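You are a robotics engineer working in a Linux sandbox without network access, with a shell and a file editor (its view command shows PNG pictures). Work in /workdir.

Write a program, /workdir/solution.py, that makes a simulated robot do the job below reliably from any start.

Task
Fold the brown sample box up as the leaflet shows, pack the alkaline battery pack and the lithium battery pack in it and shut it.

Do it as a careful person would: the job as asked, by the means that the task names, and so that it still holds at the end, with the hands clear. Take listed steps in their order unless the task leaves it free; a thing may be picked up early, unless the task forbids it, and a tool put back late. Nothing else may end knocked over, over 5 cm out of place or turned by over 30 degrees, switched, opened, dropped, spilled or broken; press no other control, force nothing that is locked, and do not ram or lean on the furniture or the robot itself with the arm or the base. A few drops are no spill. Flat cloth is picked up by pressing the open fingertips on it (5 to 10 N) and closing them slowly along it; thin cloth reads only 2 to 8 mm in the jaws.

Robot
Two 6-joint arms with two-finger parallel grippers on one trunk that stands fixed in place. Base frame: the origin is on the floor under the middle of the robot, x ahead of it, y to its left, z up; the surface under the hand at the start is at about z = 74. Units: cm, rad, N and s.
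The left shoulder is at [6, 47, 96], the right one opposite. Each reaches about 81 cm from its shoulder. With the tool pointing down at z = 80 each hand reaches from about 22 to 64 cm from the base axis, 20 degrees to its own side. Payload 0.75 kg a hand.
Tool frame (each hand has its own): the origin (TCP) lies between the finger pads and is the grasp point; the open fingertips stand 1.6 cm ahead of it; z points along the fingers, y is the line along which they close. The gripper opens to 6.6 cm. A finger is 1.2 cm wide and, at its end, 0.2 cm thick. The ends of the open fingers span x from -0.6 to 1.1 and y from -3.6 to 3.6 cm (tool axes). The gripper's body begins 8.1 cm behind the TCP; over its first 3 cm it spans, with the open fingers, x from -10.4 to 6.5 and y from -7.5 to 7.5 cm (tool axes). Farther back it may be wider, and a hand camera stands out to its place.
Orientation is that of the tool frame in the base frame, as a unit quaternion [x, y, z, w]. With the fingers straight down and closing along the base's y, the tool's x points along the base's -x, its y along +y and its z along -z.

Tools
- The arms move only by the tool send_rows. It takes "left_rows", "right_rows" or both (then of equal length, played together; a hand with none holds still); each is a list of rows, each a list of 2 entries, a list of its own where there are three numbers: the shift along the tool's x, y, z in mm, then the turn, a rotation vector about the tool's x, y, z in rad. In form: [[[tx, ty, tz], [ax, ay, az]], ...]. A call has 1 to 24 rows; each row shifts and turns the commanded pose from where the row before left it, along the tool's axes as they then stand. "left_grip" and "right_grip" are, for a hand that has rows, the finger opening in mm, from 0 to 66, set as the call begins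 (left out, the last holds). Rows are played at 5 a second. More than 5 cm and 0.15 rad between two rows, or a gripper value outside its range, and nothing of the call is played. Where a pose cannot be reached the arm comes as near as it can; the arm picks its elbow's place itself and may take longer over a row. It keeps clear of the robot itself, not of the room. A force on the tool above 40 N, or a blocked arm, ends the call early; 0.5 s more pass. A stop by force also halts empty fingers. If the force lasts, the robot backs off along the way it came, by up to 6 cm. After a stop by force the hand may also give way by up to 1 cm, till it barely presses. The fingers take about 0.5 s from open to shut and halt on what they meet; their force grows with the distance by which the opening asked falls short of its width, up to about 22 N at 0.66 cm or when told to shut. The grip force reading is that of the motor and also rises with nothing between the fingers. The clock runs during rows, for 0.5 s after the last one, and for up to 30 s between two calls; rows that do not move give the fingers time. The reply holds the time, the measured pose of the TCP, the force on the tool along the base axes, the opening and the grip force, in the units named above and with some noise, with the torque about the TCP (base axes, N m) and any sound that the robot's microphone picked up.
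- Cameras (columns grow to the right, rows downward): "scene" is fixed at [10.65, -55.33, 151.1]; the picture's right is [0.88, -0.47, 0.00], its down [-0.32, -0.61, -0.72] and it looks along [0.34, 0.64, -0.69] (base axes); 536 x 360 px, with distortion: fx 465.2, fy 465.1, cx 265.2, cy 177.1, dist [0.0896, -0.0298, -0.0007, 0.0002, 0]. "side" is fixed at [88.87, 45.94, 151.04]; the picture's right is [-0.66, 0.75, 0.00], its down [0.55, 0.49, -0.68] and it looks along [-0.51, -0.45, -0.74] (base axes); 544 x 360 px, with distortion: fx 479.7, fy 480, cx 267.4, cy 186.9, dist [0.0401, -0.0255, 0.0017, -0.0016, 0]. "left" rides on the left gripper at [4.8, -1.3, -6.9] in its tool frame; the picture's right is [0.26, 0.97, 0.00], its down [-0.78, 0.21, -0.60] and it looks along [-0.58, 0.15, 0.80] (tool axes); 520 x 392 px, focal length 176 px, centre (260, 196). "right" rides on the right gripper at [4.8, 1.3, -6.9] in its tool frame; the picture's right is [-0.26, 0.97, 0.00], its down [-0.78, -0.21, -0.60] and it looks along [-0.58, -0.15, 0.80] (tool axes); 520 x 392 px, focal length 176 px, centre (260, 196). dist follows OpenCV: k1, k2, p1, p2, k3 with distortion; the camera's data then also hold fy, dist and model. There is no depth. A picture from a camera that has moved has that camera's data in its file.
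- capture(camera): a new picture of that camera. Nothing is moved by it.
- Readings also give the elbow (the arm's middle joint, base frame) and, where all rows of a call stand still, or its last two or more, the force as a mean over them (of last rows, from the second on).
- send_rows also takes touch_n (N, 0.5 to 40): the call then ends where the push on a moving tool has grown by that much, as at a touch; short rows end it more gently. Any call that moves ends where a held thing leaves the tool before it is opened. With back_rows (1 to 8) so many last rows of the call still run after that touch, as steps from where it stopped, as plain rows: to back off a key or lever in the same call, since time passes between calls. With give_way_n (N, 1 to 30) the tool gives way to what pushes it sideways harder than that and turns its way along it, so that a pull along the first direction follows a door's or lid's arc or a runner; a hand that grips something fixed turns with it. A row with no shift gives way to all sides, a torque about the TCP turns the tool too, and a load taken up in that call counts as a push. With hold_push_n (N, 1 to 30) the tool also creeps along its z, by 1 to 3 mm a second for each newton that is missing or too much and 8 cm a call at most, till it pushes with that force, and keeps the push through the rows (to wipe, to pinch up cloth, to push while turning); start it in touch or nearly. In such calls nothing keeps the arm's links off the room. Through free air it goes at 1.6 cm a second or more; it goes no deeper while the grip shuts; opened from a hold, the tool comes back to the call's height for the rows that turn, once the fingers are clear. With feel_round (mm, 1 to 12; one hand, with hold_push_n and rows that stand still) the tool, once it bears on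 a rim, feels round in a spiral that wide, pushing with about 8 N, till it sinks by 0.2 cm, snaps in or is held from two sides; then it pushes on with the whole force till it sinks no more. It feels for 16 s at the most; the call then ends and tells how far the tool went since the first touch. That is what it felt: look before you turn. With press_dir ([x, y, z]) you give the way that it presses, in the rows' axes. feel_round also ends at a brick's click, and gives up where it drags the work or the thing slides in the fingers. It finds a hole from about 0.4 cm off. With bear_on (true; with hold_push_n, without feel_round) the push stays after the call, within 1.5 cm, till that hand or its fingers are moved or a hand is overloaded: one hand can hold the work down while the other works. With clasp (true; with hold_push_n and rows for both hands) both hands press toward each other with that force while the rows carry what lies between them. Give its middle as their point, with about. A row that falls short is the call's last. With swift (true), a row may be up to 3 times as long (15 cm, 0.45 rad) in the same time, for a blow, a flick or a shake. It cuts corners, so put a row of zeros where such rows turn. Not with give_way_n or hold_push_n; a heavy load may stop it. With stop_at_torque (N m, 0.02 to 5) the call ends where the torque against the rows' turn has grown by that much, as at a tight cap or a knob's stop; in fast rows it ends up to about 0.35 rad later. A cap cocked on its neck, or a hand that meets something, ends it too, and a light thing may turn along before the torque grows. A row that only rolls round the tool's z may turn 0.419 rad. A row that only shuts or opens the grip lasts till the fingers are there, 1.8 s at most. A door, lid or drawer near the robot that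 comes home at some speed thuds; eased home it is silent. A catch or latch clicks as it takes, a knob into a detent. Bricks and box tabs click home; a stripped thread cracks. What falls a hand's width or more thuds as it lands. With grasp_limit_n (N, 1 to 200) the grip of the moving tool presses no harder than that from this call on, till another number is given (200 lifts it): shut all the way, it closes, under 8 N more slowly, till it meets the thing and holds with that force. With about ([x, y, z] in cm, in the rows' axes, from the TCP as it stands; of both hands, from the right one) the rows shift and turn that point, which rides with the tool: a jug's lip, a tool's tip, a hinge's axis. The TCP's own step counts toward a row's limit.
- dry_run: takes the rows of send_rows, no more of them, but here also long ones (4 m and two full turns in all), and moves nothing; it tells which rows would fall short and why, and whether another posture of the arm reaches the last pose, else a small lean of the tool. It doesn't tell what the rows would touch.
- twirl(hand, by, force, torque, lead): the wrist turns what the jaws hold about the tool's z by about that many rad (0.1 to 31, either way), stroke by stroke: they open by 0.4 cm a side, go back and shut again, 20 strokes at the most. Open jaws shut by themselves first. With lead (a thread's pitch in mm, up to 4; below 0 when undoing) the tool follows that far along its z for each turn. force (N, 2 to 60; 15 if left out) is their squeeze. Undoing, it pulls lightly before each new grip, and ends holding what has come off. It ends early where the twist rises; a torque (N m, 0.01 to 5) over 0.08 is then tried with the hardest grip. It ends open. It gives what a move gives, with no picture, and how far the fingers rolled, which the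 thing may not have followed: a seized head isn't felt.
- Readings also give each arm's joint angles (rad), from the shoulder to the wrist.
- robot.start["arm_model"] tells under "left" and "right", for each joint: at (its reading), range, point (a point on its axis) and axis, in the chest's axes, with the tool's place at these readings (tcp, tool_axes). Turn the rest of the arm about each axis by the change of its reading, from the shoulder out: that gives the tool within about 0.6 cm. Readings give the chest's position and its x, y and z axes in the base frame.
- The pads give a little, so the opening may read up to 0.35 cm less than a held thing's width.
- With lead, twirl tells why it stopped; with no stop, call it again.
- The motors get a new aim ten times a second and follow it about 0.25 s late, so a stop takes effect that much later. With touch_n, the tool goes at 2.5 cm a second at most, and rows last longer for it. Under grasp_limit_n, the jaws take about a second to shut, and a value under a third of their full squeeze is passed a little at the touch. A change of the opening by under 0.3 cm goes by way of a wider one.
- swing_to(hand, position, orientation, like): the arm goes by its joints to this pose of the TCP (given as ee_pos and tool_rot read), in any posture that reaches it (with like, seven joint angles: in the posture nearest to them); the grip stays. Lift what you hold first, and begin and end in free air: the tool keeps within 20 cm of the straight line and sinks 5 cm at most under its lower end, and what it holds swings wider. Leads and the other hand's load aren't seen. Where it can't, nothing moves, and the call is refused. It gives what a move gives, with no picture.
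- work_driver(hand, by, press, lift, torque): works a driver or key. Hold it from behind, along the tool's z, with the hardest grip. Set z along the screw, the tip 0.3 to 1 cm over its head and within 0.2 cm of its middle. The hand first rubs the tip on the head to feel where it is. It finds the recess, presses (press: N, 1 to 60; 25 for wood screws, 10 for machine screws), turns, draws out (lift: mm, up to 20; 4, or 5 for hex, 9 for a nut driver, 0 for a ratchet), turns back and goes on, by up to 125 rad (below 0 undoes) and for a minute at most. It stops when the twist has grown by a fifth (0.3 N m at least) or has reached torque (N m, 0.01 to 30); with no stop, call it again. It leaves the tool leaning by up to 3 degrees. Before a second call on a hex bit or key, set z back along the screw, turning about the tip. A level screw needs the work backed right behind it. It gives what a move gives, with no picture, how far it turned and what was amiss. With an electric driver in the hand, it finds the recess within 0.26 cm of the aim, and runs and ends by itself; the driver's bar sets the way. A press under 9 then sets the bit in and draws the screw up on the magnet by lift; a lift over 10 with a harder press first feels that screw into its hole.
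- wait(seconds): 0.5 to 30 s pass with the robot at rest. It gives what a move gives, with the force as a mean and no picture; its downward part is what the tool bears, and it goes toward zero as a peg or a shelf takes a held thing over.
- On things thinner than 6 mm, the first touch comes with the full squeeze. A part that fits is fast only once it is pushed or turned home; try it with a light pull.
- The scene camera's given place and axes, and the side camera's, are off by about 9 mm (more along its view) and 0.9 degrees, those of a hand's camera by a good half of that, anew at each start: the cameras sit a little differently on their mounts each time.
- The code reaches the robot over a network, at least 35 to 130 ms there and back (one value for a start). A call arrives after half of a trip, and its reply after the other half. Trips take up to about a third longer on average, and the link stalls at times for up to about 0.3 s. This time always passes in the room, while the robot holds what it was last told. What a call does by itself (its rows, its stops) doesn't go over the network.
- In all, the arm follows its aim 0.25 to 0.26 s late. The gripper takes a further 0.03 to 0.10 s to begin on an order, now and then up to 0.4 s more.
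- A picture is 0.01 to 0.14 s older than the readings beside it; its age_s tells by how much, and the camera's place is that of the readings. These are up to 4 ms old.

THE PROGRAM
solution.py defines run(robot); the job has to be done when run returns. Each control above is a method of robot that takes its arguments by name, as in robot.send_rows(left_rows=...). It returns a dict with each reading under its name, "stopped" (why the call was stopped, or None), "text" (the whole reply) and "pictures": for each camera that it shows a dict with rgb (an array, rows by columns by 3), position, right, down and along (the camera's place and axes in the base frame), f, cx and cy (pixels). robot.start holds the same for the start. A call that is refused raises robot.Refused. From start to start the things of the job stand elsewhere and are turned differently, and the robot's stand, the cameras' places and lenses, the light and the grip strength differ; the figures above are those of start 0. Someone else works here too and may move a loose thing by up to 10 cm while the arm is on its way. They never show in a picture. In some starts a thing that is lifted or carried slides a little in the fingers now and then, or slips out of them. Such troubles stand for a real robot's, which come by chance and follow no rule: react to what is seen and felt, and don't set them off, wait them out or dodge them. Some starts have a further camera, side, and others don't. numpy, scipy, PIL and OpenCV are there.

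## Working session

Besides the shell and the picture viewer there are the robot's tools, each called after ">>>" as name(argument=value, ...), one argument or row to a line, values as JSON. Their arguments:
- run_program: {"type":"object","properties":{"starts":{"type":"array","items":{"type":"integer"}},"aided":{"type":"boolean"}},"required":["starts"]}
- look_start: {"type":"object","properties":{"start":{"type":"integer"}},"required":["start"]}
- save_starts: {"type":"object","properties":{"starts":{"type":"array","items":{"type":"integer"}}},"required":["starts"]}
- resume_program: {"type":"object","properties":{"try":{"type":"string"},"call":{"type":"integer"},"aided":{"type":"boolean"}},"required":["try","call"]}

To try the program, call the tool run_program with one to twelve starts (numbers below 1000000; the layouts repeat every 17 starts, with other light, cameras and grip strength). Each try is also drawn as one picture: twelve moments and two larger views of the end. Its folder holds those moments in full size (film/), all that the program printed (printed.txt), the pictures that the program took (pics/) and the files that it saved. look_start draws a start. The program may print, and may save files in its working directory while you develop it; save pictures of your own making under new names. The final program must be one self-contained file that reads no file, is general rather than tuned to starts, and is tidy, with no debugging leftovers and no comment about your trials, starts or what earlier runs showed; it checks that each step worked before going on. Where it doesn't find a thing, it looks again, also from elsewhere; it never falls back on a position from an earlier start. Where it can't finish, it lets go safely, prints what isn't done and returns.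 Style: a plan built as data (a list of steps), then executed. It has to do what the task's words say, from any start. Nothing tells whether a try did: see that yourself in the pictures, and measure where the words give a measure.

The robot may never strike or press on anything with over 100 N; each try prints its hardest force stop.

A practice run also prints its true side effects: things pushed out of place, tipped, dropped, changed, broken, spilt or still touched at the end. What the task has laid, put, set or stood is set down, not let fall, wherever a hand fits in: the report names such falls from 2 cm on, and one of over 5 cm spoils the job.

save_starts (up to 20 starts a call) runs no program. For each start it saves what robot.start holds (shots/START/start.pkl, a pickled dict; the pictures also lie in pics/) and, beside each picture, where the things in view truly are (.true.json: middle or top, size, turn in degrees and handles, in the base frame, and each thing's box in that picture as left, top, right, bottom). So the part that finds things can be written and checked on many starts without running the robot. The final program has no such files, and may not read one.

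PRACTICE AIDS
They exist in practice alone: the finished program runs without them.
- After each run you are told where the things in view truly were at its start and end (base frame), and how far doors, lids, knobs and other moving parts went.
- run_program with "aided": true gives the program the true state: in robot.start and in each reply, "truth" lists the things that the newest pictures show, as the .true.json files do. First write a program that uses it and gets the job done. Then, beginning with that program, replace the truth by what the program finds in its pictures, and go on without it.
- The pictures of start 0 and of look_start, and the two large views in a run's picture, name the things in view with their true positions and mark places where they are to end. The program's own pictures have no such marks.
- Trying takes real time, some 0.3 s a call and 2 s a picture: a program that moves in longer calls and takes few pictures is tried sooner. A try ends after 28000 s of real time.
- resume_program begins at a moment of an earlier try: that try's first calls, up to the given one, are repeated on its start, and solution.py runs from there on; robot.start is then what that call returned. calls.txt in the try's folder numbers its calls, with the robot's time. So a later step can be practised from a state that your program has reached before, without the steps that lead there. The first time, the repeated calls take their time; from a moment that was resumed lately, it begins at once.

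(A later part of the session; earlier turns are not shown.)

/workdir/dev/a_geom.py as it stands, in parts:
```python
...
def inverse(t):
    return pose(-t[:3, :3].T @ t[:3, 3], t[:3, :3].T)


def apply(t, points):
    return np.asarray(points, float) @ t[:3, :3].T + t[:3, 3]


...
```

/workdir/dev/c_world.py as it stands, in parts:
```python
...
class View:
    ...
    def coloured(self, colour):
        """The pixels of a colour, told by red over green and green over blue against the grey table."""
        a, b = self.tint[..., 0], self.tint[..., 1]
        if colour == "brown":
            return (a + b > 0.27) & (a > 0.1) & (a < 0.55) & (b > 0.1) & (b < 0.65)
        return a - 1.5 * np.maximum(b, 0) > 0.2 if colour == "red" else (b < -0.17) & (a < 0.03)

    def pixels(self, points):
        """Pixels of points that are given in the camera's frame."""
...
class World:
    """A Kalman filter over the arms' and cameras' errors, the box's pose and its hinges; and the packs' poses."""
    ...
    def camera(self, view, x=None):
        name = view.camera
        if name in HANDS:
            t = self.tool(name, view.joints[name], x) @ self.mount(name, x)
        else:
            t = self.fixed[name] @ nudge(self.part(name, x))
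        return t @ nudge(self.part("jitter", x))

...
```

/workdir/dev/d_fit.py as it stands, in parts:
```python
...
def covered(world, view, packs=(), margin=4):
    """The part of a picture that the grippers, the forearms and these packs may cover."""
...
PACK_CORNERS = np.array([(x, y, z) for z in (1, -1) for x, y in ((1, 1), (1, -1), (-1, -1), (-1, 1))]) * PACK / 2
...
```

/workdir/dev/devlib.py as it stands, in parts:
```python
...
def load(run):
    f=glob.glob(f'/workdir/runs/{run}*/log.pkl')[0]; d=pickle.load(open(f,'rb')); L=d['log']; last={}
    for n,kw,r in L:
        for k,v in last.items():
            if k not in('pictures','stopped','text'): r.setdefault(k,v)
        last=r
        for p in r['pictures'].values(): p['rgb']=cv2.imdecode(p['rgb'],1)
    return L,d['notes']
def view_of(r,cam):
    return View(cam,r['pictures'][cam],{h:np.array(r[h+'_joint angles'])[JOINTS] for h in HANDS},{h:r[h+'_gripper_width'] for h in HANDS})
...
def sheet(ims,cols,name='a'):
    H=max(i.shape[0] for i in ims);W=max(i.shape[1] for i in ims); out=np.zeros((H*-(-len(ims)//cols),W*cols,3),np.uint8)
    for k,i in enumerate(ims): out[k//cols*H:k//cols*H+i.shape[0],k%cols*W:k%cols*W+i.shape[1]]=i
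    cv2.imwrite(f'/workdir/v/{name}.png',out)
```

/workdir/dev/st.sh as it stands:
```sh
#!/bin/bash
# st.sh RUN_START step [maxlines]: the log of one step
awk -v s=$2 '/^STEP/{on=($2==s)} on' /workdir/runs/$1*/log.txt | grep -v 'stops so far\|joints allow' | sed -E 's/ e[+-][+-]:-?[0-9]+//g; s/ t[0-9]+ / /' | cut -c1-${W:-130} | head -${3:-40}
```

```bash
cd /workdir/dev; cat devlib.py; cat > pk.py <<'EOF'
# pk.py RUN index: picture of a pack fit, the colour mask and the estimated outline
from devlib import *
L,N=load(sys.argv[1]); out=[]
st=[v for kk,v in N.items() if kk[0]=='mark'][0]['start']; w=World(st)
for k in map(int,sys.argv[2:]):
    n=N['pack',k]; w.x=n['x']
    j=max(i for i in range(k+1) if 'left' in L[i][2]['pictures'] and L[i][0]=='capture')
    v=view_of(L[j][2],'left'); im=v.rgb.astype(np.uint8).copy()
    m=v.coloured(n['colour']); a=cv2.resize(im,None,fx=1.5,fy=1.5); b=im.copy(); b[m]=(255,255,0); b[covered(w,v,margin=2)>0]//=2; b=cv2.resize(b,None,fx=1.5,fy=1.5)
    px=v.pixels(apply(inverse(w.camera(v))@n['place'],PACK_CORNERS))*1.5
    for i,jj in ((0,1),(1,2),(2,3),(3,0),(4,5),(5,6),(6,7),(7,4),(0,4),(1,5),(2,6),(3,7)): cv2.line(b,tuple(px[i].round().astype(int).tolist()),tuple(px[jj].round().astype(int).tolist()),(255,0,0),1)
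    out+=[a,b]
sheet(out,2)
EOF
python3 pk.py 053_start34 541 543
```

```text
import pickle, sys, glob, os, numpy as np, cv2
np.set_printoptions(precision=2,suppress=True,linewidth=200)
D='/workdir/dev/'
def source(files): return ''.join(open(D+f).read() for f in files)
def parts(): return sorted(os.path.basename(f) for f in glob.glob(D+'[a-z]_*.py'))
exec(compile(source(parts()),'sol','exec'))
def load(run):
    f=glob.glob(f'/workdir/runs/{run}*/log.pkl')[0]; d=pickle.load(open(f,'rb')); L=d['log']; last={}
    for n,kw,r in L:
        for k,v in last.items():
            if k not in('pictures','stopped','text'): r.setdefault(k,v)
        last=r
        for p in r['pictures'].values(): p['rgb']=cv2.imdecode(p['rgb'],1)
    return L,d['notes']
def view_of(r,cam):
    return View(cam,r['pictures'][cam],{h:np.array(r[h+'_joint angles'])[JOINTS] for h in HANDS},{h:r[h+'_gripper_width'] for h in HANDS})
def overlay(w,v,x=None,S=2,mask=True):
    x=w.x if x is None else x
    im=cv2.resize(v.lens['rgb'][...,::-1],None,fx=S,fy=S,interpolation=cv2.INTER_CUBIC); im=(255*(im/255.)**.8).astype(np.uint8)
    m=covered(w,v,w.packs.values()); e=Edges(w,v,x,m)
    for p,k in zip(e.pixels,e.kind): cv2.circle(im,tuple((((p+.5)*S-.5)*4).round().astype(int)),5,[(255,0,0),(0,160,0),(0,0,255)][k],-1,shift=2)
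    if mask: cv2.drawContours(im,cv2.findContours(cv2.resize(m,None,fx=S,fy=S),cv2.RETR_LIST,cv2.CHAIN_APPROX_SIMPLE)[0],-1,(0,255,255),1)
    return im
def sheet(ims,cols,name='a'):
    H=max(i.shape[0] for i in ims);W=max(i.shape[1] for i in ims); out=np.zeros((H*-(-len(ims)//cols),W*cols,3),np.uint8)
    for k,i in enumerate(ims): out[k//cols*H:k//cols*H+i.shape[0],k%cols*W:k%cols*W+i.shape[1]]=i
    cv2.imwrite(f'/workdir/v/{name}.png',out)
```

View /workdir/v/a.png

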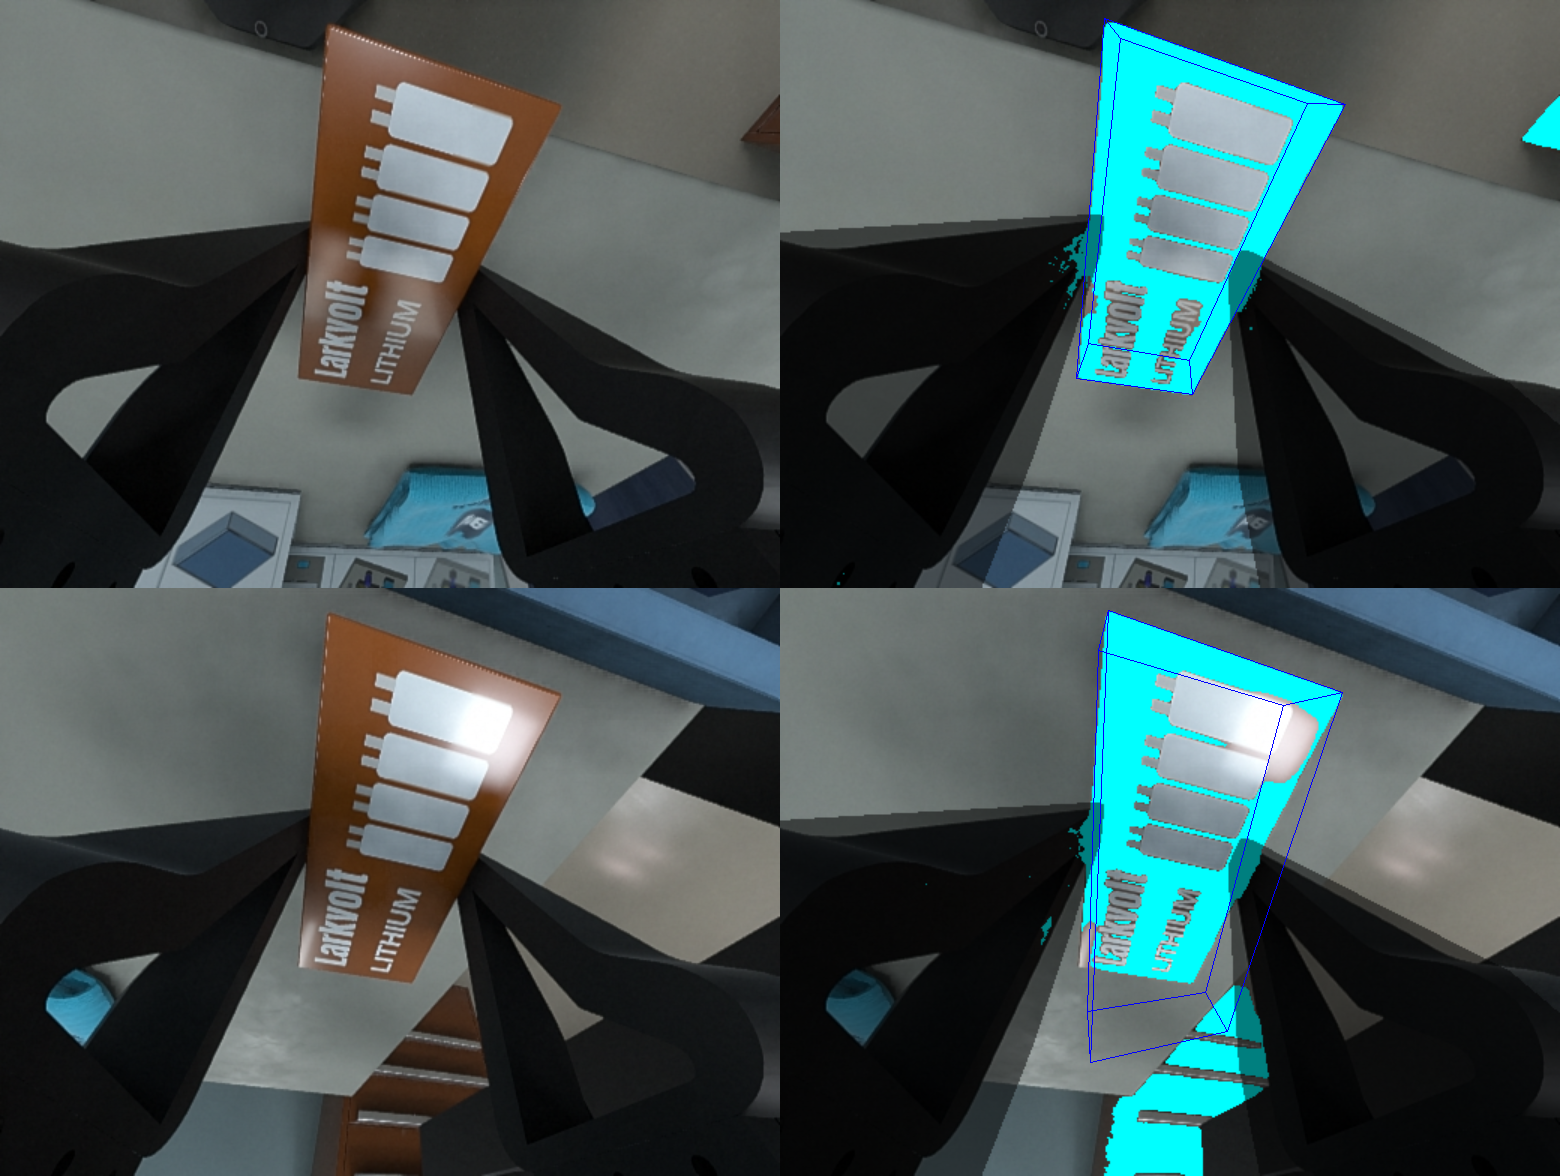

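```bash
cd /workdir/dev; grep -n 'JUMP' ../runs/05[03]*/log.txt | grep -v start34 | cut -c9-140 | head -40; for s in 1 2 3 4; do W=150 ./st.sh 053_start39 $s 30; done
```

```text
050_start17/log.txt:30:  JUMP  [48.7, -0.5, 74.2] [38.7, 1.9, 74.2] #47
050_start17/log.txt:228:  JUMP  [35.9, 5.8, 74.1] [37.3, 2.2, 74.1] #461
050_start19/log.txt:17:  JUMP lithium  [54.0, 10.8, 74.9] [46.3, 12.6, 74.9] #25
050_start19/log.txt:34:  JUMP  [42.9, -11.7, 74.1] [39.2, 0.8, 74.2] #56
050_start21/log.txt:51:  JUMP  [44.1, -17.6, 74.2] [39.4, -0.9, 74.2] #67
050_start21/log.txt:139:  JUMP  [38.1, -0.5, 74.1] [41.8, -0.8, 74.1] #141
050_start22/log.txt:30:  JUMP  [33.8, -14.9, 74.1] [34.6, -10.4, 74.2] #47
050_start22/log.txt:51:  JUMP  [34.7, -10.8, 74.1] [35.2, -3.2, 74.2] #67
050_start24/log.txt:31:  JUMP  [43.5, -12.2, 74.1] [39.2, 1.5, 74.2] #48
050_start25/log.txt:4:  JUMP alkaline [34.0, 9.9, 75.0] [33.6, 2.9, 74.9] #7
050_start25/log.txt:20:  JUMP lithium  [58.9, 8.6, 74.9] [51.1, 11.0, 74.9] #30
050_start25/log.txt:37:  JUMP  [40.2, -19.1, 74.1] [38.5, -4.6, 74.2] #64
050_start25/log.txt:56:  JUMP  [38.6, -5.0, 74.1] [37.8, 1.1, 74.2] #82
050_start25/log.txt:159:  JUMP  [36.9, -1.0, 74.1] [40.8, -1.0, 74.1] #170
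050_start27/log.txt:16:  JUMP lithium  [58.3, 11.1, 74.9] [50.4, 12.3, 74.9] #30
050_start27/log.txt:32:  JUMP  [47.3, -8.8, 74.2] [38.7, 1.6, 74.2] #61
050_start27/log.txt:63:  JUMP  [36.7, 0.7, 74.1] [40.5, 0.8, 74.1] #126
050_start28/log.txt:28:  JUMP  [41.5, -8.0, 74.1] [38.8, 2.3, 74.2] #45
050_start32/log.txt:17:  JUMP lithium  [49.3, 1.0, 74.9] [43.1, 6.3, 74.9] #25
050_start32/log.txt:35:  JUMP  [38.3, -17.6, 74.2] [40.0, 1.3, 74.2] #57
050_start33/log.txt:31:  JUMP  [29.9, -16.2, 74.2] [34.0, -0.4, 74.2] #47
050_start33/log.txt:66:  JUMP  [33.7, 1.6, 74.1] [37.3, 1.9, 74.1] #118
053_start36/log.txt:18:  JUMP lithium  [54.0, 10.8, 74.9] [46.6, 12.5, 74.9] #26
053_start36/log.txt:36:  JUMP  [42.9, -11.7, 74.2] [41.6, -8.0, 74.2] #58
053_start36/log.txt:37:  JUMP  [41.6, -8.0, 74.2] [40.4, -4.1, 74.2] #59
053_start36/log.txt:38:  JUMP  [40.4, -4.1, 74.2] [39.0, 0.0, 74.2] #60
053_start38/log.txt:4:  JUMP lithium  [35.2, 10.5, 74.9] [29.7, 12.9, 74.9] #7
053_start38/log.txt:42:  JUMP  [44.8, -20.5, 74.2] [44.0, -16.7, 74.2] #61
053_start38/log.txt:43:  JUMP  [44.0, -16.7, 74.2] [42.9, -12.6, 74.2] #62
053_start38/log.txt:44:  JUMP  [42.9, -12.6, 74.2] [41.7, -8.5, 74.2] #63
053_start38/log.txt:45:  JUMP  [41.7, -8.5, 74.2] [40.6, -4.4, 74.2] #64
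053_start38/log.txt:46:  JUMP  [40.6, -4.4, 74.2] [39.4, -0.4, 74.2] #65
053_start39/log.txt:33:  JUMP  [33.8, -14.9, 74.1] [34.8, -10.8, 74.2] #50
053_start39/log.txt:34:  JUMP  [34.8, -10.8, 74.2] [35.6, -7.0, 74.2] #51
053_start39/log.txt:35:  JUMP  [35.6, -7.0, 74.2] [36.5, -3.1, 74.2] #52
053_start40/log.txt:186:  JUMP alkaline [32.7, 38.5, 74.9] [38.1, 40.3, 74.9] #442
053_start43/log.txt:18:  JUMP lithium  [58.8, 21.3, 74.9] [50.8, 19.9, 74.9] #26
053_start46/log.txt:19:  JUMP lithium  [49.0, 21.0, 74.9] [43.9, 21.0, 74.9] #28
053_start47/log.txt:35:  JUMP  [42.6, -5.7, 74.2] [40.8, -2.5, 74.2] #53
STEP 1 draw the blank within reach attempt 0 #43 33.8 -14.9 1 | 
   look 1.1 -0.0 0.1 err[] #45 33.8 -14.9 1 | 
   look 0.4 -0.0 0.4 err[] #48 33.8 -14.9 1 | 
  JUMP  [33.8, -14.9, 74.1] [34.8, -10.8, 74.2] #50
  JUMP  [34.8, -10.8, 74.2] [35.6, -7.0, 74.2] #51
  JUMP  [35.6, -7.0, 74.2] [36.5, -3.1, 74.2] #52
   look 0.3 -0.0 0.1 err[] #54 36.5 -3.1 1 | 
   look 0.6 -0.3 0.0 err[] #55 36.5 -3.1 1 | 
STEP 2 lift the near side off the table attempt 0 #55 36.5 -3.1 1 | 
   look 0.3 -0.4 -0.1 err[] #61 36.5 -3.1 1 | 
  l -9.1 -0.0 0.6 e 0.0 -0.1 0.0 F 5 -9 17 #62 36.5 -3.1 1 | 
   look 0.0 0.0 0.3 err[] #65 36.5 -3.1 1 | 
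  r 10.2 -0.0 0.7 e 0.1 0.0 0.1 F -9 -7 12 #66 36.5 -3.1 1 | 
  r 9.4 0.0 0.7 e -0.5 -0.1 0.1 F 23 8 -4 #67 36.1 -2.6 1 | 
  r 2.8 -0.0 15.6 e -2.1 -0.2 -1.7 F 12 9 -2 #68 36.1 -2.8 0 tilt3 | s-:4
  r 10.4 -0.0 9.4 e 0.2 -0.1 -0.1 F -1 -0 -6 #70 36.1 -2.8 0 tilt3 | s-:4
   check 0.1 -0.1 -0.3 err[] #77 36.1 -2.7 0 | s-:9
STEP 2 lift the near side off the table attempt 1 #77 36.1 -2.7 0 | s-:9
   look 0.1 -0.2 -0.9 err[] #80 36.1 -2.7 0 | s-:9
  l 0.0 5.0 0.6 e 0.2 -0.0 -0.1 F 3 -7 16 #81 36.1 -2.7 0 | s-:9
  l 0.8 5.0 0.5 e -0.5 -0.0 -0.1 F -4 -3 18 #82 36.1 -2.7 0 | s-:9
   look 0.2 -0.2 -0.8 err[] #85 36.1 -2.6 0 | s-:9
  l -9.1 0.0 0.6 e -0.2 -0.1 0.0 F -3 5 19 #86 36.1 -2.9 0 tilt6 | s-:6
   look UNSEEN 0.2 0.1 -0.8 err[] #89 36.1 -2.9 0 tilt6 | s-:6
   look 0.4 0.2 0.0 err[s+:12 w+:6 s-:-7 w-:-12] #93 36.1 -2.9 0 tilt6 | s-:6
  r 10.2 -0.0 0.7 e -0.1 -0.1 -0.0 F -18 -16 16 #94 36.1 -2.9 0 tilt1 | 
  r 9.4 -0.0 0.7 e -0.3 -0.3 0.2 F 29 9 -4 #95 36.3 -2.9 0 tilt2 | 
  r 2.8 -0.0 15.6 e -1.6 -0.5 -1.2 F 16 9 2 #96 33.4 -3.0 -1 tilt51 | F:3 B:17 L:6 s+:10 s-:51 w-:4
  r 10.4 -0.0 9.4 e 0.1 -0.2 -0.1 F -2 -0 -6 #98 36.1 -3.0 -1 tilt17 | F:3 B:5 L:6 s-:17
   check 0.2 -0.1 -0.5 err[s+:12 w-:-8] #105 36.4 -2.8 -1 | B:3 s-:20
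STEP 4 fold the far side up attempt 0 #105 36.4 -2.8 -1 | B:3 s-:20
   look 0.1 -0.1 -0.6 err[s+:12 w-:-8] #108 36.4 -2.8 -1 | B:3 s-:20
  l -0.0 2.5 0.6 e -0.1 -0.1 -0.1 F -1 0 19 #109 36.4 -2.8 -1 | B:3 s-:20
   look 0.2 -0.2 -0.4 err[s+:11 w-:-8] #112 36.4 -2.8 -1 | B:3 s-:20
  r 9.6 -3.2 0.7 e -0.4 0.1 0.2 F 24 9 -5 #114 36.2 -2.8 -3 | B:3 s-:20
  r 3.5 -3.2 2.2 e -1.6 -0.3 -1.1 F 4 1 9 #116 36.0 -2.2 -8 | s-:20
  r 9.9 -3.2 7.7 e 0.1 -0.3 -0.2 F -2 -1 -5 #118 35.8 -2.3 -8 | s-:20
   check 0.2 -0.2 -0.6 err[w-:-7] #124 35.8 -2.3 -8 | s-:20
STEP 4 fold the far side up attempt 1 #124 35.8 -2.3 -8 | s-:20
  l 1.0 2.9 0.5 e -0.3 0.2 0.0 F 12 -10 11 #125 35.8 -2.2 -8 | s-:20
   look 0.2 -0.3 -0.5 err[w-:-7] #128 35.7 -2.1 -8 | s-:20
  r 10.5 -3.2 0.7 e 0.1 -0.0 0.0 F -6 -8 10 #129 35.7 -2.1 -8 | s-:20
  r 9.7 -3.2 0.7 e -0.5 -0.1 0.2 F 14 3 -3 #130 35.4 -1.8 -10 | s-:20
  r 2.5 -3.2 2.4 e -1.6 -0.6 -1.3 F 2 0 8 #133 35.1 -1.7 -11 | s-:20
  r 9.8 -3.2 7.7 e 0.0 -0.2 -0.2 F -1 -1 -6 #135 35.1 -1.7 -11 | s-:20
   check 0.2 -0.3 0.3 err[w-:-7] #141 35.1 -1.7 -12 | s-:20
STEP 4 fold the far side up attempt 2 #141 35.1 -1.7 -12 | s-:20
  l 1.7 3.1 0.4 e -0.2 0.2 0.1 F 13 -10 10 #142 35.7 -1.7 -11 | s-:20
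   look 0.2 -0.3 0.0 err[w-:-7] #146 35.7 -1.6 -11 | s-:20
  r 10.5 -3.2 0.7 e 0.1 0.1 0.0 F 0 -4 10 #147 35.6 -1.6 -11 | s-:20
  r 9.7 -3.2 0.7 e -0.6 -0.1 0.2 F 17 6 -3 #148 35.4 -1.4 -12 | s-:20
  r 2.5 -3.2 2.1 e -1.4 -0.6 -1.0 F 0 -2 12 #151 35.1 -1.5 -14 | s-:20
  r 9.7 -3.2 7.8 e 0.1 -0.3 -0.3 F -2 -2 -6 #153 34.9 -1.4 -14 | s-:20
   check 0.2 -0.2 -0.2 err[w-:-7] #159 34.8 -1.4 -14 | s-:20
STEP 4 fold the far side up attempt 3 #159 34.8 -1.4 -14 | s-:20
  l 1.7 3.4 0.4 e -0.2 0.3 0.0 F 12 -8 8 #160 35.6 -1.2 -12 | s-:20
   look 0.3 -0.1 -0.3 err[w-:-7] #164 35.5 -1.1 -12 | s-:20
  r 10.5 -3.2 0.7 e 0.1 0.1 0.1 F 1 -2 9 #165 35.5 -1.0 -12 | s-:20
  r 9.7 -3.2 0.7 e -0.7 -0.1 0.2 F 17 7 -1 #166 35.1 -0.7 -14 | s-:20
  r 2.4 -3.2 2.1 e -1.7 -0.8 -1.0 F -1 -2 12 #169 34.7 -0.6 -16 | s-:20
```

```bash
cd /workdir/dev; for r in ../runs/053_start*; do echo "== $r $(grep -c '^STEP' $r/log.txt) $(tail -1 $r/log.txt | cut -c1-150)"; grep '^STEP' $r/log.txt | grep -v 'attempt 0' | grep -v '^STEP 0 ' | grep -v 'STEP 24 pack the lithium battery pack attempt [2-9]' | cut -c1-150; grep '^STEP 26' $r/log.txt | cut -c1-150; grep 'PRINT' $r/log.txt | cut -c1-130 | head -3; done
```

```text
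== ../runs/053_start34 36 PRINT STOPPED 6 attempts were in vain ['pack the lithium battery pack']
STEP 1 draw the blank within reach attempt 1 #53 t75 38.6 2.2 -176 | 
STEP 2 lift the near side off the table attempt 1 #84 t135 38.4 1.2 -179 | s+:8
STEP 11 set the far side upright attempt 1 #253 t526 37.6 0.9 -178 | s+:88 e++:88 e+-:90 s-:83 e-+:89 e--:84
STEP 21 fold the far wing in attempt 1 #452 t918 37.7 1.2 -178 | F:89 T:92 I:87 B:38 P:-21 s+:90 w+:88 e++:88 e+-:90 s-:89 w-:89 e-+:89 e--:89
STEP 21 fold the far wing in attempt 2 #469 t960 37.8 1.2 -176 | F:89 T:92 I:87 B:32 L:-3 P:-21 s+:90 w+:88 e++:88 e+-:90 s-:89 w-:71 e-+:89 e--:89
STEP 24 pack the lithium battery pack attempt 1 #573 t1113 35.9 -10.1 150 | F:89 T:92 I:87 B:27 P:67 s+:90 w+:88 e++:88 e+-:90 s-:89 w-:89 e-+:89 e--:
PRINT pack the lithium battery pack: the box is not where it was
PRINT pack the lithium battery pack: the blue pack cannot be gripped
PRINT pack the lithium battery pack: a move was stopped: out of reach
== ../runs/053_start35 30 PRINT DONE #564 t1140 37.9 2.1 -178 | F:89 T:92 I:86 B:88 L:95 P:85 s+:90 w+:87 e++:90 e+-:89 s-:89 w-:87 e-+:89 e--:89
STEP 1 draw the blank within reach attempt 1 #57 t78 38.7 -0.2 174 | 
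STEP 2 lift the near side off the table attempt 1 #88 t138 38.5 2.2 -179 | s+:8
STEP 14 crease the front wall's top attempt 1 #315 t648 37.7 1.9 -178 | F:32 T:51 s+:89 e++:87 e+-:90 s-:85 e-+:90 e--:88
PRINT DONE #564 t1140 37.9 2.1 -178 | F:89 T:92 I:86 B:88 L:95 P:85 s+:90 w+:87 e++:90 e+-:89 s-:89 w-:87 e-+:89 e--:89
== ../runs/053_start36 28 PRINT DONE #560 t1128 37.1 2.2 180 | F:89 T:91 I:88 B:89 L:93 P:87 s+:89 w+:88 e++:89 e+-:90 s-:89 w-:88 e-+:90 e--:89
STEP 2 lift the near side off the table attempt 1 #88 t145 39.0 -0.3 -179 | s+:9
PRINT DONE #560 t1128 37.1 2.2 180 | F:89 T:91 I:88 B:89 L:93 P:87 s+:89 w+:88 e++:89 e+-:90 s-:89 w-:88 e-+:90 e--:89
== ../runs/053_start37 29 PRINT DONE #552 t1152 37.4 2.3 -177 | F:89 T:92 I:87 B:86 L:93 P:85 s+:89 w+:88 e++:89 e+-:89 s-:89 w-:88 e-+:89 e--:89
STEP 14 crease the front wall's top attempt 1 #284 t613 36.8 0.6 -178 | F:28 T:51 s+:87 e++:82 e+-:89 s-:84 e-+:90 e--:89
STEP 22 fold the flap attempt 1 #444 t950 37.7 1.6 -178 | F:89 T:92 I:87 B:27 P:67 s+:89 w+:88 e++:89 e+-:89 s-:89 w-:88 e-+:90 e--:89
PRINT DONE #552 t1152 37.4 2.3 -177 | F:89 T:92 I:87 B:86 L:93 P:85 s+:89 w+:88 e++:89 e+-:89 s-:89 w-:88 e-+:89 e--:89
== ../runs/053_start38 28 PRINT DONE #546 t1067 38.1 1.3 -180 | F:89 T:92 I:87 B:86 L:94 P:84 s+:90 w+:88 e++:89 e+-:89 s-:89 w-:89 e-+:89 e--:89
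STEP 1 draw the blank within reach attempt 1 #68 t82 39.3 -0.2 179 | 
PRINT DONE #546 t1067 38.1 1.3 -180 | F:89 T:92 I:87 B:86 L:94 P:84 s+:90 w+:88 e++:89 e+-:89 s-:89 w-:89 e-+:89 e--:89
== ../runs/053_start39 9 PRINT STOPPED 4 attempts were in vain ['fold the far side up']
STEP 2 lift the near side off the table attempt 1 #77 t129 36.1 -2.7 0 | s-:9
STEP 4 fold the far side up attempt 1 #124 t224 35.8 -2.3 -8 | s-:20
STEP 4 fold the far side up attempt 2 #141 t270 35.1 -1.7 -12 | s-:20
STEP 4 fold the far side up attempt 3 #159 t318 34.8 -1.4 -14 | s-:20
PRINT STOPPED 4 attempts were in vain ['fold the far side up']
== ../runs/053_start40 30 PRINT DONE #613 t1324 37.7 4.6 -177 | F:89 T:93 I:86 B:86 L:92 P:86 s+:90 w+:87 e++:89 e+-:90 s-:90 w-:88 e-+:89 e--:90
STEP 22 fold the flap attempt 1 #423 t912 37.5 1.8 -178 | F:89 T:92 I:86 B:26 P:67 s+:90 w+:88 e++:89 e+-:90 s-:89 w-:88 e-+:90 e--:89
STEP 25 shut the lid and tuck its flap in attempt 1 #539 t1118 37.6 2.8 -177 | F:89 T:92 I:86 B:52 L:54 P:71 s+:90 w+:88 e++:89 e+-:90 s-:89 w-:88 e-+
STEP 25 shut the lid and tuck its flap in attempt 2 #576 t1222 37.7 3.6 -177 | F:89 T:93 I:86 B:52 L:54 P:71 s+:90 w+:87 e++:88 e+-:90 s-:90 w-:87 e-+
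PRINT DONE #613 t1324 37.7 4.6 -177 | F:89 T:93 I:86 B:86 L:92 P:86 s+:90 w+:87 e++:89 e+-:90 s-:90 w-:88 e-+:89 e--:90
== ../runs/053_start43 28 PRINT DONE #553 t1134 37.7 2.6 -180 | F:89 T:91 I:88 B:89 L:93 P:87 s+:89 w+:88 e++:90 e+-:89 s-:89 w-:90 e-+:89 e--:89
STEP 2 lift the near side off the table attempt 1 #88 t143 38.3 1.6 -180 | s+:9
PRINT DONE #553 t1134 37.7 2.6 -180 | F:89 T:91 I:88 B:89 L:93 P:87 s+:89 w+:88 e++:90 e+-:89 s-:89 w-:90 e-+:89 e--:89
== ../runs/053_start46 31 PRINT DONE #625 t1265 38.5 2.1 180 | F:89 T:94 I:85 B:86 L:93 P:85 s+:91 w+:88 e++:89 e+-:90 s-:90 w-:88 e-+:89 e--:89
STEP 1 draw the blank within reach attempt 1 #68 t83 37.7 2.4 176 | 
STEP 2 lift the near side off the table attempt 1 #98 t143 38.4 2.3 -179 | s+:8
STEP 22 fold the flap attempt 1 #479 t976 38.6 1.1 -179 | F:89 T:94 I:85 B:26 P:67 s+:90 w+:88 e++:90 e+-:90 s-:89 w-:90 e-+:92 e--:89
STEP 25 shut the lid and tuck its flap in attempt 1 #588 t1163 38.5 1.3 180 | F:89 T:94 I:85 B:52 L:52 P:71 s+:90 w+:88 e++:88 e+-:90 s-:90 w-:89 e-+:
PRINT lift the far side off the table: a move was refused: 66.10000000000001 is not a number from 0 to 66
PRINT DONE #625 t1265 38.5 2.1 180 | F:89 T:94 I:85 B:86 L:93 P:85 s+:91 w+:88 e++:89 e+-:90 s-:90 w-:88 e-+:89 e--:89
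== ../runs/053_start47 27 PRINT DONE #544 t1099 38.8 2.5 179 | F:89 T:93 I:86 B:88 L:95 P:85 s+:90 w+:88 e++:92 e+-:90 s-:89 w-:89 e-+:90 e--:89
PRINT DONE #544 t1099 38.8 2.5 179 | F:89 T:93 I:86 B:88 L:95 P:85 s+:90 w+:88 e++:92 e+-:90 s-:89 w-:89 e-+:90 e--:89
== ../runs/053_start48 30 PRINT DONE #578 t1180 37.4 1.7 -177 | F:89 T:93 I:86 B:86 L:96 P:83 s+:90 w+:88 e++:89 e+-:90 s-:90 w-:88 e-+:89 e--:89
STEP 1 draw the blank within reach attempt 1 #56 t86 38.5 1.7 -174 | 
STEP 1 draw the blank within reach attempt 2 #65 t98 38.4 1.8 -176 | 
STEP 2 lift the near side off the table attempt 1 #96 t161 38.4 1.1 -178 | s+:8
PRINT DONE #578 t1180 37.4 1.7 -177 | F:89 T:93 I:86 B:86 L:96 P:83 s+:90 w+:88 e++:89 e+-:90 s-:90 w-:88 e-+:89 e--:89
== ../runs/053_start50 29 PRINT DONE #558 t1108 38.0 1.6 180 | F:89 T:93 I:86 B:86 L:95 P:84 s+:90 w+:89 e++:90 e+-:90 s-:90 w-:89 e-+:90 e--:89
STEP 1 draw the blank within reach attempt 1 #56 t76 35.4 0.6 -174 | 
STEP 2 lift the near side off the table attempt 1 #87 t137 36.8 1.9 -178 | s+:8
PRINT DONE #558 t1108 38.0 1.6 180 | F:89 T:93 I:86 B:86 L:95 P:84 s+:90 w+:89 e++:90 e+-:90 s-:90 w-:89 e-+:90 e--:89
```

```bash
cd /workdir/dev; for r in ../runs/053_start*; do echo "== $r"; awk '/^STEP/{s=$2} /UNSEEN/{print s, $0}' $r/log.txt | cut -c1-95 | head -9; done
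```

```text
== ../runs/053_start34
2    look UNSEEN 0.4 0.2 -0.3 err[] #91 t150 38.3 1.2 -179 tilt6 | s+:6
17    look UNSEEN 0.6 -0.2 -0.2 err[e++:11 s-:-8 e--:-7] #360 t743 37.5 1.0 -179 | F:89 T:81 I:
20    look UNSEEN 1.5 0.0 -0.2 err[T:-14 I:13 B:-5 e--:-7] #415 t846 39.5 1.0 180 | F:89 T:92 I
24    look UNSEEN 0.7 0.1 -1.3 err[T:-10 I:9 e--:-10] #544 t1084 37.8 1.0 -173 | F:89 T:92 I:87
24    look UNSEEN 2.8 10.7 33.9 err[T:-10 I:9 e--:-10] #551 t1090 35.5 -9.5 152 | F:89 T:92 I:8
24    look UNSEEN 2.8 10.7 33.9 err[T:-10 I:9 e--:-10] #555 t1090 35.5 -9.5 152 | F:89 T:92 I:8
24    check UNSEEN 2.4 11.3 35.9 err[T:-10 I:9 e--:-10] #573 t1113 35.9 -10.1 150 | F:89 T:92 I
24    UNSEEN blue 27.0 51.5 75.0 90 tilt 0 w 0.00 ([25.6, 22.4, 0.9], -1.0, 180) #719
24    UNSEEN blue 27.0 51.5 75.0 90 tilt 0 w 0.00 ([25.6, 22.4, 0.9], -1.0, 180) #738
== ../runs/053_start35
2    look UNSEEN -0.3 0.2 -0.5 err[] #95 t154 38.4 2.2 -179 tilt6 | s+:6
== ../runs/053_start36
2    look UNSEEN 0.1 0.1 -0.6 err[] #100 t171 37.6 -0.5 -178 tilt6 | s+:6
20    look UNSEEN 0.8 0.3 1.5 err[T:-12 I:10 B:-5 e+-:4 e--:-6] #415 t859 40.2 1.5 178 | F:89 T
== ../runs/053_start37
20    look UNSEEN 1.0 -0.0 1.3 err[T:-13 I:12 e--:-6] #393 t845 40.0 1.4 -180 | F:89 T:92 I:87 
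== ../runs/053_start38
20    look UNSEEN 0.1 0.8 1.6 err[T:-14 I:12 e+-:-5 e--:-6] #399 t803 40.9 0.8 180 | F:89 T:92 
== ../runs/053_start39
2    look UNSEEN 0.2 0.1 -0.8 err[] #89 t152 36.1 -2.9 0 tilt6 | s-:6
== ../runs/053_start40
== ../runs/053_start43
2    look UNSEEN -0.2 -0.5 -0.4 err[] #95 t160 38.3 1.7 180 tilt6 | s+:6
15    look UNSEEN 0.1 -0.2 0.1 err[I:6 e-+:4] #318 t672 37.8 0.6 -178 | F:36 T:44 s+:89 e++:87 
== ../runs/053_start46
2    look UNSEEN -1.0 -0.4 0.2 err[] #105 t159 38.5 2.4 -179 tilt5 | s+:5
20    look UNSEEN 0.4 0.1 1.6 err[T:-11 I:9 B:-5 e+-:5 e--:-6] #428 t873 40.6 1.0 -179 | F:89 T
== ../runs/053_start47
1    look UNSEEN -1.0 1.3 0.0 err[] #56 t76 39.0 0.7 -180 | 
3    look UNSEEN -0.2 0.5 -0.1 err[] #95 t160 38.5 0.2 -178 | s+:16
15    look UNSEEN -0.1 0.2 0.3 err[T:-13 I:7 B:-5 L:-13 w+:6 e++:4 w-:6] #295 t624 37.8 1.5 -17
17    look UNSEEN -0.1 0.2 -0.1 err[B:-7 L:-15 w+:6 e++:4 w-:5 e--:-6] #344 t720 38.4 1.9 -179 
18    look UNSEEN -0.1 0.1 0.6 err[e--:-7] #363 t751 38.4 1.8 -180 | F:89 T:81 I:98 B:13 s+:90 
20    look UNSEEN -0.2 0.1 0.3 err[T:-4 e+-:-6 e--:-8] #394 t812 38.1 2.6 -180 | F:89 T:93 I:86
== ../runs/053_start48
2    look UNSEEN 0.1 0.1 0.0 err[] #103 t178 38.4 1.1 -178 tilt5 | s+:5
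15    look UNSEEN 0.4 -0.0 -0.2 err[e-+:4] #332 t706 36.8 0.8 -176 | F:27 T:52 s+:89 e++:91 e+-
20    look UNSEEN 1.4 0.3 -2.0 err[T:-14 I:12 B:-5 e+-:-5 e--:-6] #428 t899 39.6 1.1 -178 | F:8
24    look UNSEEN 0.4 0.4 0.5 err[T:-11 I:9 e+-:-4 e--:-9] #522 t1063 37.5 0.7 -177 | F:89 T:92
== ../runs/053_start50
2    look UNSEEN -0.3 -0.8 -1.0 err[] #94 t152 36.9 2.0 -178 tilt6 | s+:6
20    look UNSEEN 0.3 -1.0 0.4 err[T:-15 I:13 B:-5 e+-:-4 e--:-6] #412 t846 40.0 1.0 178 | F:89
```

```bash
cd /workdir/dev; for r in 35 37 43 47; do W=110 ./st.sh 053_start$r 2 20 | grep -v 'look\|check'; done; W=110 ./st.sh 053_start35 3 20 | grep -v 'look\|check'
```

```text
STEP 2 lift the near side off the table attempt 0 #66 38.4 2.0 180 | 
  r 9.1 0.0 0.6 e 0.2 0.2 -0.2 F 1 1 18 #73 38.4 2.1 180 | 
  l -10.2 0.0 0.7 e -0.1 -0.0 -0.0 F 17 -13 11 #77 38.4 2.1 180 | 
  l -9.4 0.0 0.7 e 0.2 -0.2 -0.1 F -20 4 -4 #78 38.4 2.2 -180 | 
  l -2.8 -0.0 15.6 e 2.0 0.1 -2.0 F -13 12 -1 #79 38.5 2.3 -179 tilt3 | s+:3
  l -10.4 0.0 9.4 e 0.0 -0.2 -0.7 F 1 -1 -6 #81 38.5 2.3 -179 tilt3 | s+:3
STEP 2 lift the near side off the table attempt 1 #88 38.5 2.2 -179 | s+:8
  r 9.1 0.0 0.6 e 0.1 -0.0 -0.1 F -6 -12 17 #92 38.4 2.2 -179 tilt6 | s+:6
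  l -10.2 0.0 0.7 e 0.0 -0.1 -0.1 F 15 -13 11 #100 38.4 2.2 -179 tilt1 | 
  l -9.4 -0.0 0.7 e 0.7 -0.1 0.1 F -23 7 -4 #101 38.2 2.0 -179 tilt2 | 
  l -2.8 0.0 15.6 e 1.5 -0.3 -2.0 F -20 12 -1 #102 35.3 2.2 -178 tilt46 | B:14 L:6 s+:46 w+:4 s-:14
  l -10.4 0.0 9.4 e 0.1 -0.1 -0.6 F 2 0 -5 #104 37.8 2.2 -178 tilt3 | s+:14
STEP 2 lift the near side off the table attempt 0 #57 37.7 2.0 179 | 
  r 9.1 -0.0 0.6 e -0.0 0.0 -0.1 F 4 6 20 #64 37.7 2.0 179 | 
  l -10.2 0.0 0.7 e -0.1 -0.2 -0.0 F 8 -9 11 #68 37.7 2.0 179 | 
  l -9.4 0.0 0.7 e 0.3 -0.3 0.1 F -23 8 -2 #69 37.5 1.5 179 | 
  l -2.8 -0.0 15.6 e 0.0 -0.5 -0.2 F -20 7 5 #70 34.8 1.7 -180 tilt46 | B:14 L:6 s+:45 w+:4 s-:6
  l -10.4 0.0 9.4 e 0.1 -0.2 -0.7 F -2 3 -6 #72 37.3 1.7 180 tilt7 | s+:7 w+:3
STEP 2 lift the near side off the table attempt 0 #66 38.4 2.1 179 | 
  r 9.1 -0.0 0.6 e 0.1 -0.0 -0.1 F -6 -11 17 #73 38.4 2.2 179 | 
  l -10.2 -0.0 0.7 e -0.0 -0.1 -0.1 F 21 -17 14 #77 38.4 2.1 179 | 
  l -9.4 -0.0 0.7 e 0.3 -0.3 0.1 F -20 6 -3 #78 38.4 1.5 179 | 
  l -2.8 -0.0 15.6 e 2.1 0.0 -1.8 F -14 13 -1 #79 38.3 1.5 180 tilt3 | s+:3
  l -10.4 -0.0 9.4 e 0.3 -0.4 -0.4 F 3 -1 -6 #81 38.4 1.6 180 tilt3 | s+:3
STEP 2 lift the near side off the table attempt 1 #88 38.3 1.6 -180 | s+:9
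  r 9.1 0.0 0.6 e 0.0 -0.1 -0.1 F 2 3 19 #92 38.3 1.7 180 tilt6 | s+:6
  l -10.2 0.0 0.7 e -0.3 -0.0 -0.0 F -11 6 10 #100 38.4 1.7 180 tilt1 | 
  l -9.4 0.0 0.7 e 0.2 -0.4 0.1 F -24 7 -4 #101 38.4 1.4 -179 tilt2 | 
  l -2.8 -0.0 15.6 e 1.3 -0.3 -1.5 F -19 12 1 #102 35.5 1.5 -178 tilt49 | F:3 B:16 L:6 s+:49 w+:5 s-:10
  l -10.4 0.0 9.4 e 0.3 -0.2 -0.6 F 3 -3 -6 #104 38.0 1.6 -179 tilt16 | F:3 B:4 s+:16
STEP 2 lift the near side off the table attempt 0 #61 39.0 0.7 -180 | 
  r 0.0 5.0 0.6 e 0.1 -0.2 -0.1 F -9 -10 19 #68 39.0 0.7 -180 | 
  r 9.1 0.0 0.6 e 0.0 -0.2 -0.0 F -5 -8 18 #72 38.9 0.6 -180 | 
  l -10.2 -0.0 0.7 e -0.1 -0.2 -0.0 F 15 -14 11 #76 38.9 0.6 -180 | 
  l -9.4 -0.0 0.7 e 0.3 -0.3 0.1 F -29 13 -5 #77 38.7 0.2 -179 | 
  l -2.8 -0.0 15.6 e 0.3 -0.3 0.1 F -21 12 7 #78 36.0 0.3 -178 tilt47 | F:3 B:15 L:6 s+:47 w+:4 s-:7
  l -10.4 0.0 9.4 e 0.1 -0.3 -0.5 F 2 -1 -5 #80 38.6 0.3 -178 tilt8 | s+:8 w+:3
STEP 3 lift the far side off the table attempt 0 #111 37.8 2.2 -178 | s+:18
  r 0.0 5.0 0.6 e -0.0 -0.1 -0.0 F -4 -5 17 #115 37.8 2.2 -178 | s+:18
  r -1.3 5.0 0.5 e 0.4 -0.1 -0.0 F -1 -5 20 #116 38.6 2.3 -178 | s+:18
  r -9.1 0.0 0.6 e 0.1 0.0 0.0 F -14 -10 20 #120 38.8 2.4 -178 | s+:18
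  l 9.4 0.0 0.8 e 0.1 -0.2 -0.0 F 5 -12 16 #125 38.8 2.3 -178 | s+:18
  l 8.6 -0.0 0.8 e -0.1 0.2 0.1 F 19 -10 9 #126 38.6 1.9 -177 | s+:18
  l 2.0 0.0 15.7 e -0.8 -0.8 -1.0 F 11 -9 -0 #127 41.0 2.1 -178 tilt44 | B:13 L:6 s+:36 s-:44 w-:4
  l 9.6 0.0 9.5 e 0.3 -0.0 -0.3 F 2 -1 -7 #129 38.8 2.0 -178 tilt10 | s+:24 s-:10
```

```bash
cd /workdir/dev; W=150 ./st.sh 053_start40 25 60 | sed 's/F:89 T:9. I:8. //'; W=150 ./st.sh 053_start46 25 14| sed 's/F:89 T:9. I:8. //'
```

```text
STEP 25 shut the lid and tuck its flap in attempt 0 #504 37.6 1.6 -177 | B:27 P:67 s+:90 w+:88 s-:89 w-:88
   look 0.5 -0.3 0.0 err[T:-10 I:9 P:-14] #508 37.6 1.6 -177 | B:27 P:67 s+:90 w+:88 s-:89 w-:88
  l -0.0 -7.2 4.4 e 0.0 0.2 -0.2 F -0 4 19 #509 37.6 1.6 -177 | B:27 P:67 s+:90 w+:88 s-:89 w-:88
  r 0.0 0.9 13.3 e 0.3 -0.0 -0.1 F 7 7 3 #514 37.5 1.7 -177 | B:91 L:36 P:67 s+:90 w+:88 s-:89 w-:88
  r 0.0 -0.2 12.2 e 0.4 -0.2 -0.2 F 8 8 3 #515 37.5 1.7 -177 | B:91 L:45 P:67 s+:90 w+:88 s-:89 w-:88
  r 0.0 -1.2 11.1 e 0.4 -0.2 -0.1 F 6 7 4 #516 37.5 1.7 -177 | B:91 L:53 P:67 s+:90 w+:88 s-:89 w-:88
  r 0.0 -2.0 9.8 e 0.4 -0.1 -0.3 F 6 8 4 #517 37.5 1.7 -177 | B:91 L:62 P:67 s+:90 w+:88 s-:89 w-:88
  r 0.0 -2.7 8.4 e 0.2 0.0 0.3 F 12 15 13 #518 37.6 1.9 -177 | B:91 L:66 P:67 s+:90 w+:88 s-:89 w-:88
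   look 0.6 -0.2 0.2 err[T:-10 I:9 P:-9] #522 37.7 2.0 -177 | B:91 L:70 P:64 s+:90 w+:88 s-:89 w-:88
  l 0.0 -4.9 4.8 e -0.1 -0.1 0.1 F 1 -5 8 #526 37.8 2.2 -177 | B:91 L:82 P:114 s+:90 w+:88 s-:89 w-:88
  l 0.0 -6.6 5.6 e 0.1 0.2 -0.1 F 8 -9 3 #527 37.6 2.8 -177 | B:90 L:82 P:94 s+:90 w+:88 s-:89 w-:88
   check 0.7 -0.2 0.3 err[T:-12 I:10 L:-14] #539 37.6 2.8 -177 | B:52 L:54 P:71 s+:90 w+:88 s-:89 w-:88
STEP 25 shut the lid and tuck its flap in attempt 1 #539 37.6 2.8 -177 | B:52 L:54 P:71 s+:90 w+:88 s-:89 w-:88
   look 0.7 -0.3 0.1 err[T:-12 I:10 B:4 L:-9 w+:-4] #545 37.6 2.8 -177 | B:52 L:54 P:71 s+:90 w+:88 s-:89 w-:88
  l 0.0 -7.2 4.4 e 0.1 0.1 -0.2 F 1 -0 22 #546 37.6 2.8 -177 | F:90 T:92 I:86 B:52 L:54 P:71 s+:90 w+:88 s-:89 w-:88
  r -0.0 0.9 13.3 e 0.1 -0.1 -0.3 F -9 -7 -6 #551 37.6 2.9 -177 | B:68 L:64 P:71 s+:90 w+:88 s-:89 w-:87
  r -0.0 -0.2 12.2 e 0.1 -0.1 0.4 F 9 14 9 #552 37.6 2.9 -177 | F:90 T:93 I:86 B:71 L:65 P:71 s+:90 w+:86 s-:90 w-:86
  r -0.0 -1.2 11.1 e 0.4 -0.3 -0.3 F 7 8 4 #553 37.6 2.9 -177 | F:90 T:93 I:86 B:78 L:69 P:71 s+:90 w+:87 s-:90 w-:87
  r 0.0 -2.0 9.8 e 0.5 -0.2 -0.5 F 7 8 4 #554 37.6 2.9 -177 | F:90 T:93 I:86 B:80 L:75 P:71 s+:90 w+:87 s-:90 w-:87
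  r 0.0 -2.7 8.4 e 0.3 -0.1 -0.1 F 11 13 10 #555 37.6 2.9 -177 | B:83 L:78 P:71 s+:90 w+:87 s-:90 w-:87
   look 0.6 -0.3 -0.1 err[T:-13 I:11 B:6 L:-6 P:6] #559 37.7 3.0 -177 | B:83 L:80 P:63 s+:90 w+:87 s-:90 w-:87
  l 0.0 -4.9 4.8 e -0.1 -0.2 -0.1 F -2 -4 7 #563 37.7 3.4 -178 | B:87 L:87 P:112 s+:90 w+:87 s-:90 w-:87
  l 0.0 -6.6 5.6 e 0.0 -0.0 -0.3 F 8 -10 2 #564 37.6 3.6 -177 | B:90 L:83 P:94 s+:90 w+:87 s-:90 w-:87
   check 0.6 -0.1 0.2 err[T:-13 I:12 L:-14] #576 37.7 3.6 -177 | B:52 L:54 P:71 s+:90 w+:87 s-:90 w-:87
STEP 25 shut the lid and tuck its flap in attempt 2 #576 37.7 3.6 -177 | B:52 L:54 P:71 s+:90 w+:87 s-:90 w-:87
   look 0.6 -0.2 0.2 err[T:-13 I:12 L:-14] #582 37.7 3.6 -177 | B:52 L:54 P:71 s+:90 w+:87 s-:90 w-:87
  l 0.0 -7.2 4.4 e 0.0 -0.0 -0.2 F -6 3 22 #583 37.7 3.6 -177 | B:52 L:54 P:71 s+:90 w+:87 s-:90 w-:87
  r -0.0 0.9 13.3 e 0.2 -0.2 0.1 F -6 -7 -3 #588 37.7 3.6 -177 | B:67 L:64 P:71 s+:90 w+:87 s-:90 w-:87
  r -0.0 -0.2 12.2 e 0.2 -0.3 0.5 F 8 12 7 #589 37.7 3.9 -177 | F:90 T:93 I:86 B:71 L:65 P:71 s+:90 w+:86 s-:90 w-:86
  r -0.0 -1.2 11.1 e 0.4 -0.3 -0.3 F 8 7 4 #590 37.8 3.9 -177 | B:77 L:69 P:71 s+:90 w+:87 s-:90 w-:88
  r -0.0 -2.0 9.8 e 0.3 -0.2 -0.4 F 6 8 4 #591 37.8 3.9 -177 | F:91 T:93 I:86 B:80 L:74 P:71 s+:90 w+:87 s-:90 w-:88
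  r 0.0 -2.7 8.4 e 0.3 -0.1 -0.1 F 10 11 9 #592 37.8 3.9 -177 | F:90 T:93 I:86 B:83 L:78 P:71 s+:90 w+:87 s-:90 w-:88
   look 0.6 -0.2 0.4 err[T:-14 I:12 B:4 L:-5] #596 37.9 3.9 -177 | B:84 L:78 P:68 s+:90 w+:87 s-:90 w-:88
  l -0.0 -4.9 4.8 e 0.1 -0.2 -0.2 F -1 -5 8 #600 37.9 4.3 -177 | B:88 L:86 P:112 s+:90 w+:87 s-:90 w-:88
  l -0.0 -6.6 5.6 e 0.1 -0.1 -0.4 F 8 -11 1 #601 37.7 4.6 -177 | B:90 L:84 P:94 s+:90 w+:87 s-:90 w-:88
   check 0.6 -0.1 0.4 err[T:-22 I:15 B:7] #613 37.7 4.6 -177 | B:86 L:92 P:86 s+:90 w+:87 s-:90 w-:88
PRINT DONE #613 37.7 4.6 -177 | B:86 L:92 P:86 s+:90 w+:87 s-:90 w-:88
STEP 25 shut the lid and tuck its flap in attempt 0 #554 38.7 0.7 -180 | B:26 P:69 s+:90 w+:88 s-:89 w-:90
   look -0.6 -0.2 0.8 err[T:-11 I:8] #557 38.7 0.7 -180 | B:26 P:69 s+:90 w+:88 s-:89 w-:90
  l -0.0 -7.2 4.4 e -0.0 0.1 -0.2 F -4 1 21 #558 38.7 0.7 -180 | B:26 P:69 s+:90 w+:88 s-:89 w-:90
  r 0.0 0.9 13.3 e -0.2 0.1 0.0 F 6 6 3 #563 38.5 1.0 -179 | B:91 L:34 P:68 s+:90 w+:88 s-:90 w-:90
  r 0.0 -0.2 12.2 e -0.2 -0.2 -0.3 F 6 7 3 #564 38.5 1.0 -179 | F:90 T:94 I:85 B:91 L:45 P:68 s+:90 w+:88 s-:90 w-:90
  r 0.0 -1.2 11.1 e -0.1 -0.2 -0.4 F 7 8 4 #565 38.5 1.0 -179 | F:90 T:94 I:85 B:91 L:54 P:68 s+:90 w+:88 s-:90 w-:90
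  r -0.0 -2.0 9.8 e -0.2 -0.0 -0.5 F 6 7 5 #566 38.5 1.0 -179 | F:90 T:94 I:85 B:91 L:62 P:68 s+:90 w+:88 s-:90 w-:90
  r -0.0 -2.7 8.4 e -0.4 0.1 0.2 F 10 15 12 #567 38.5 1.0 -179 | F:90 T:94 I:85 B:91 L:67 P:68 s+:90 w+:88 s-:90 w-:90
   look -0.6 -0.2 0.7 err[T:-11 I:8 P:4] #571 38.6 1.0 -180 | B:91 L:71 P:64 s+:90 w+:88 s-:90 w-:90
  l 0.0 -4.9 4.8 e -0.0 -0.0 -0.2 F -4 -1 5 #575 38.5 1.1 179 | B:90 L:84 P:110 s+:90 w+:88 s-:90 w-:90
  l 0.0 -6.6 5.6 e 0.1 0.1 -0.2 F 8 -10 1 #576 38.3 1.4 179 | B:91 L:82 P:95 s+:90 w+:88 s-:90 w-:90
   check -0.7 -0.1 0.1 err[T:-9 I:12 B:4 L:-4] #588 38.5 1.3 180 | B:52 L:52 P:71 s+:90 w+:88 s-:90 w-:89
STEP 25 shut the lid and tuck its flap in attempt 1 #588 38.5 1.3 180 | B:52 L:52 P:71 s+:90 w+:88 s-:90 w-:89
   look -0.6 -0.3 0.4 err[T:-9 I:12 L:-4] #594 38.5 1.3 180 | B:52 L:52 P:71 s+:90 w+:88 s-:90 w-:89
```

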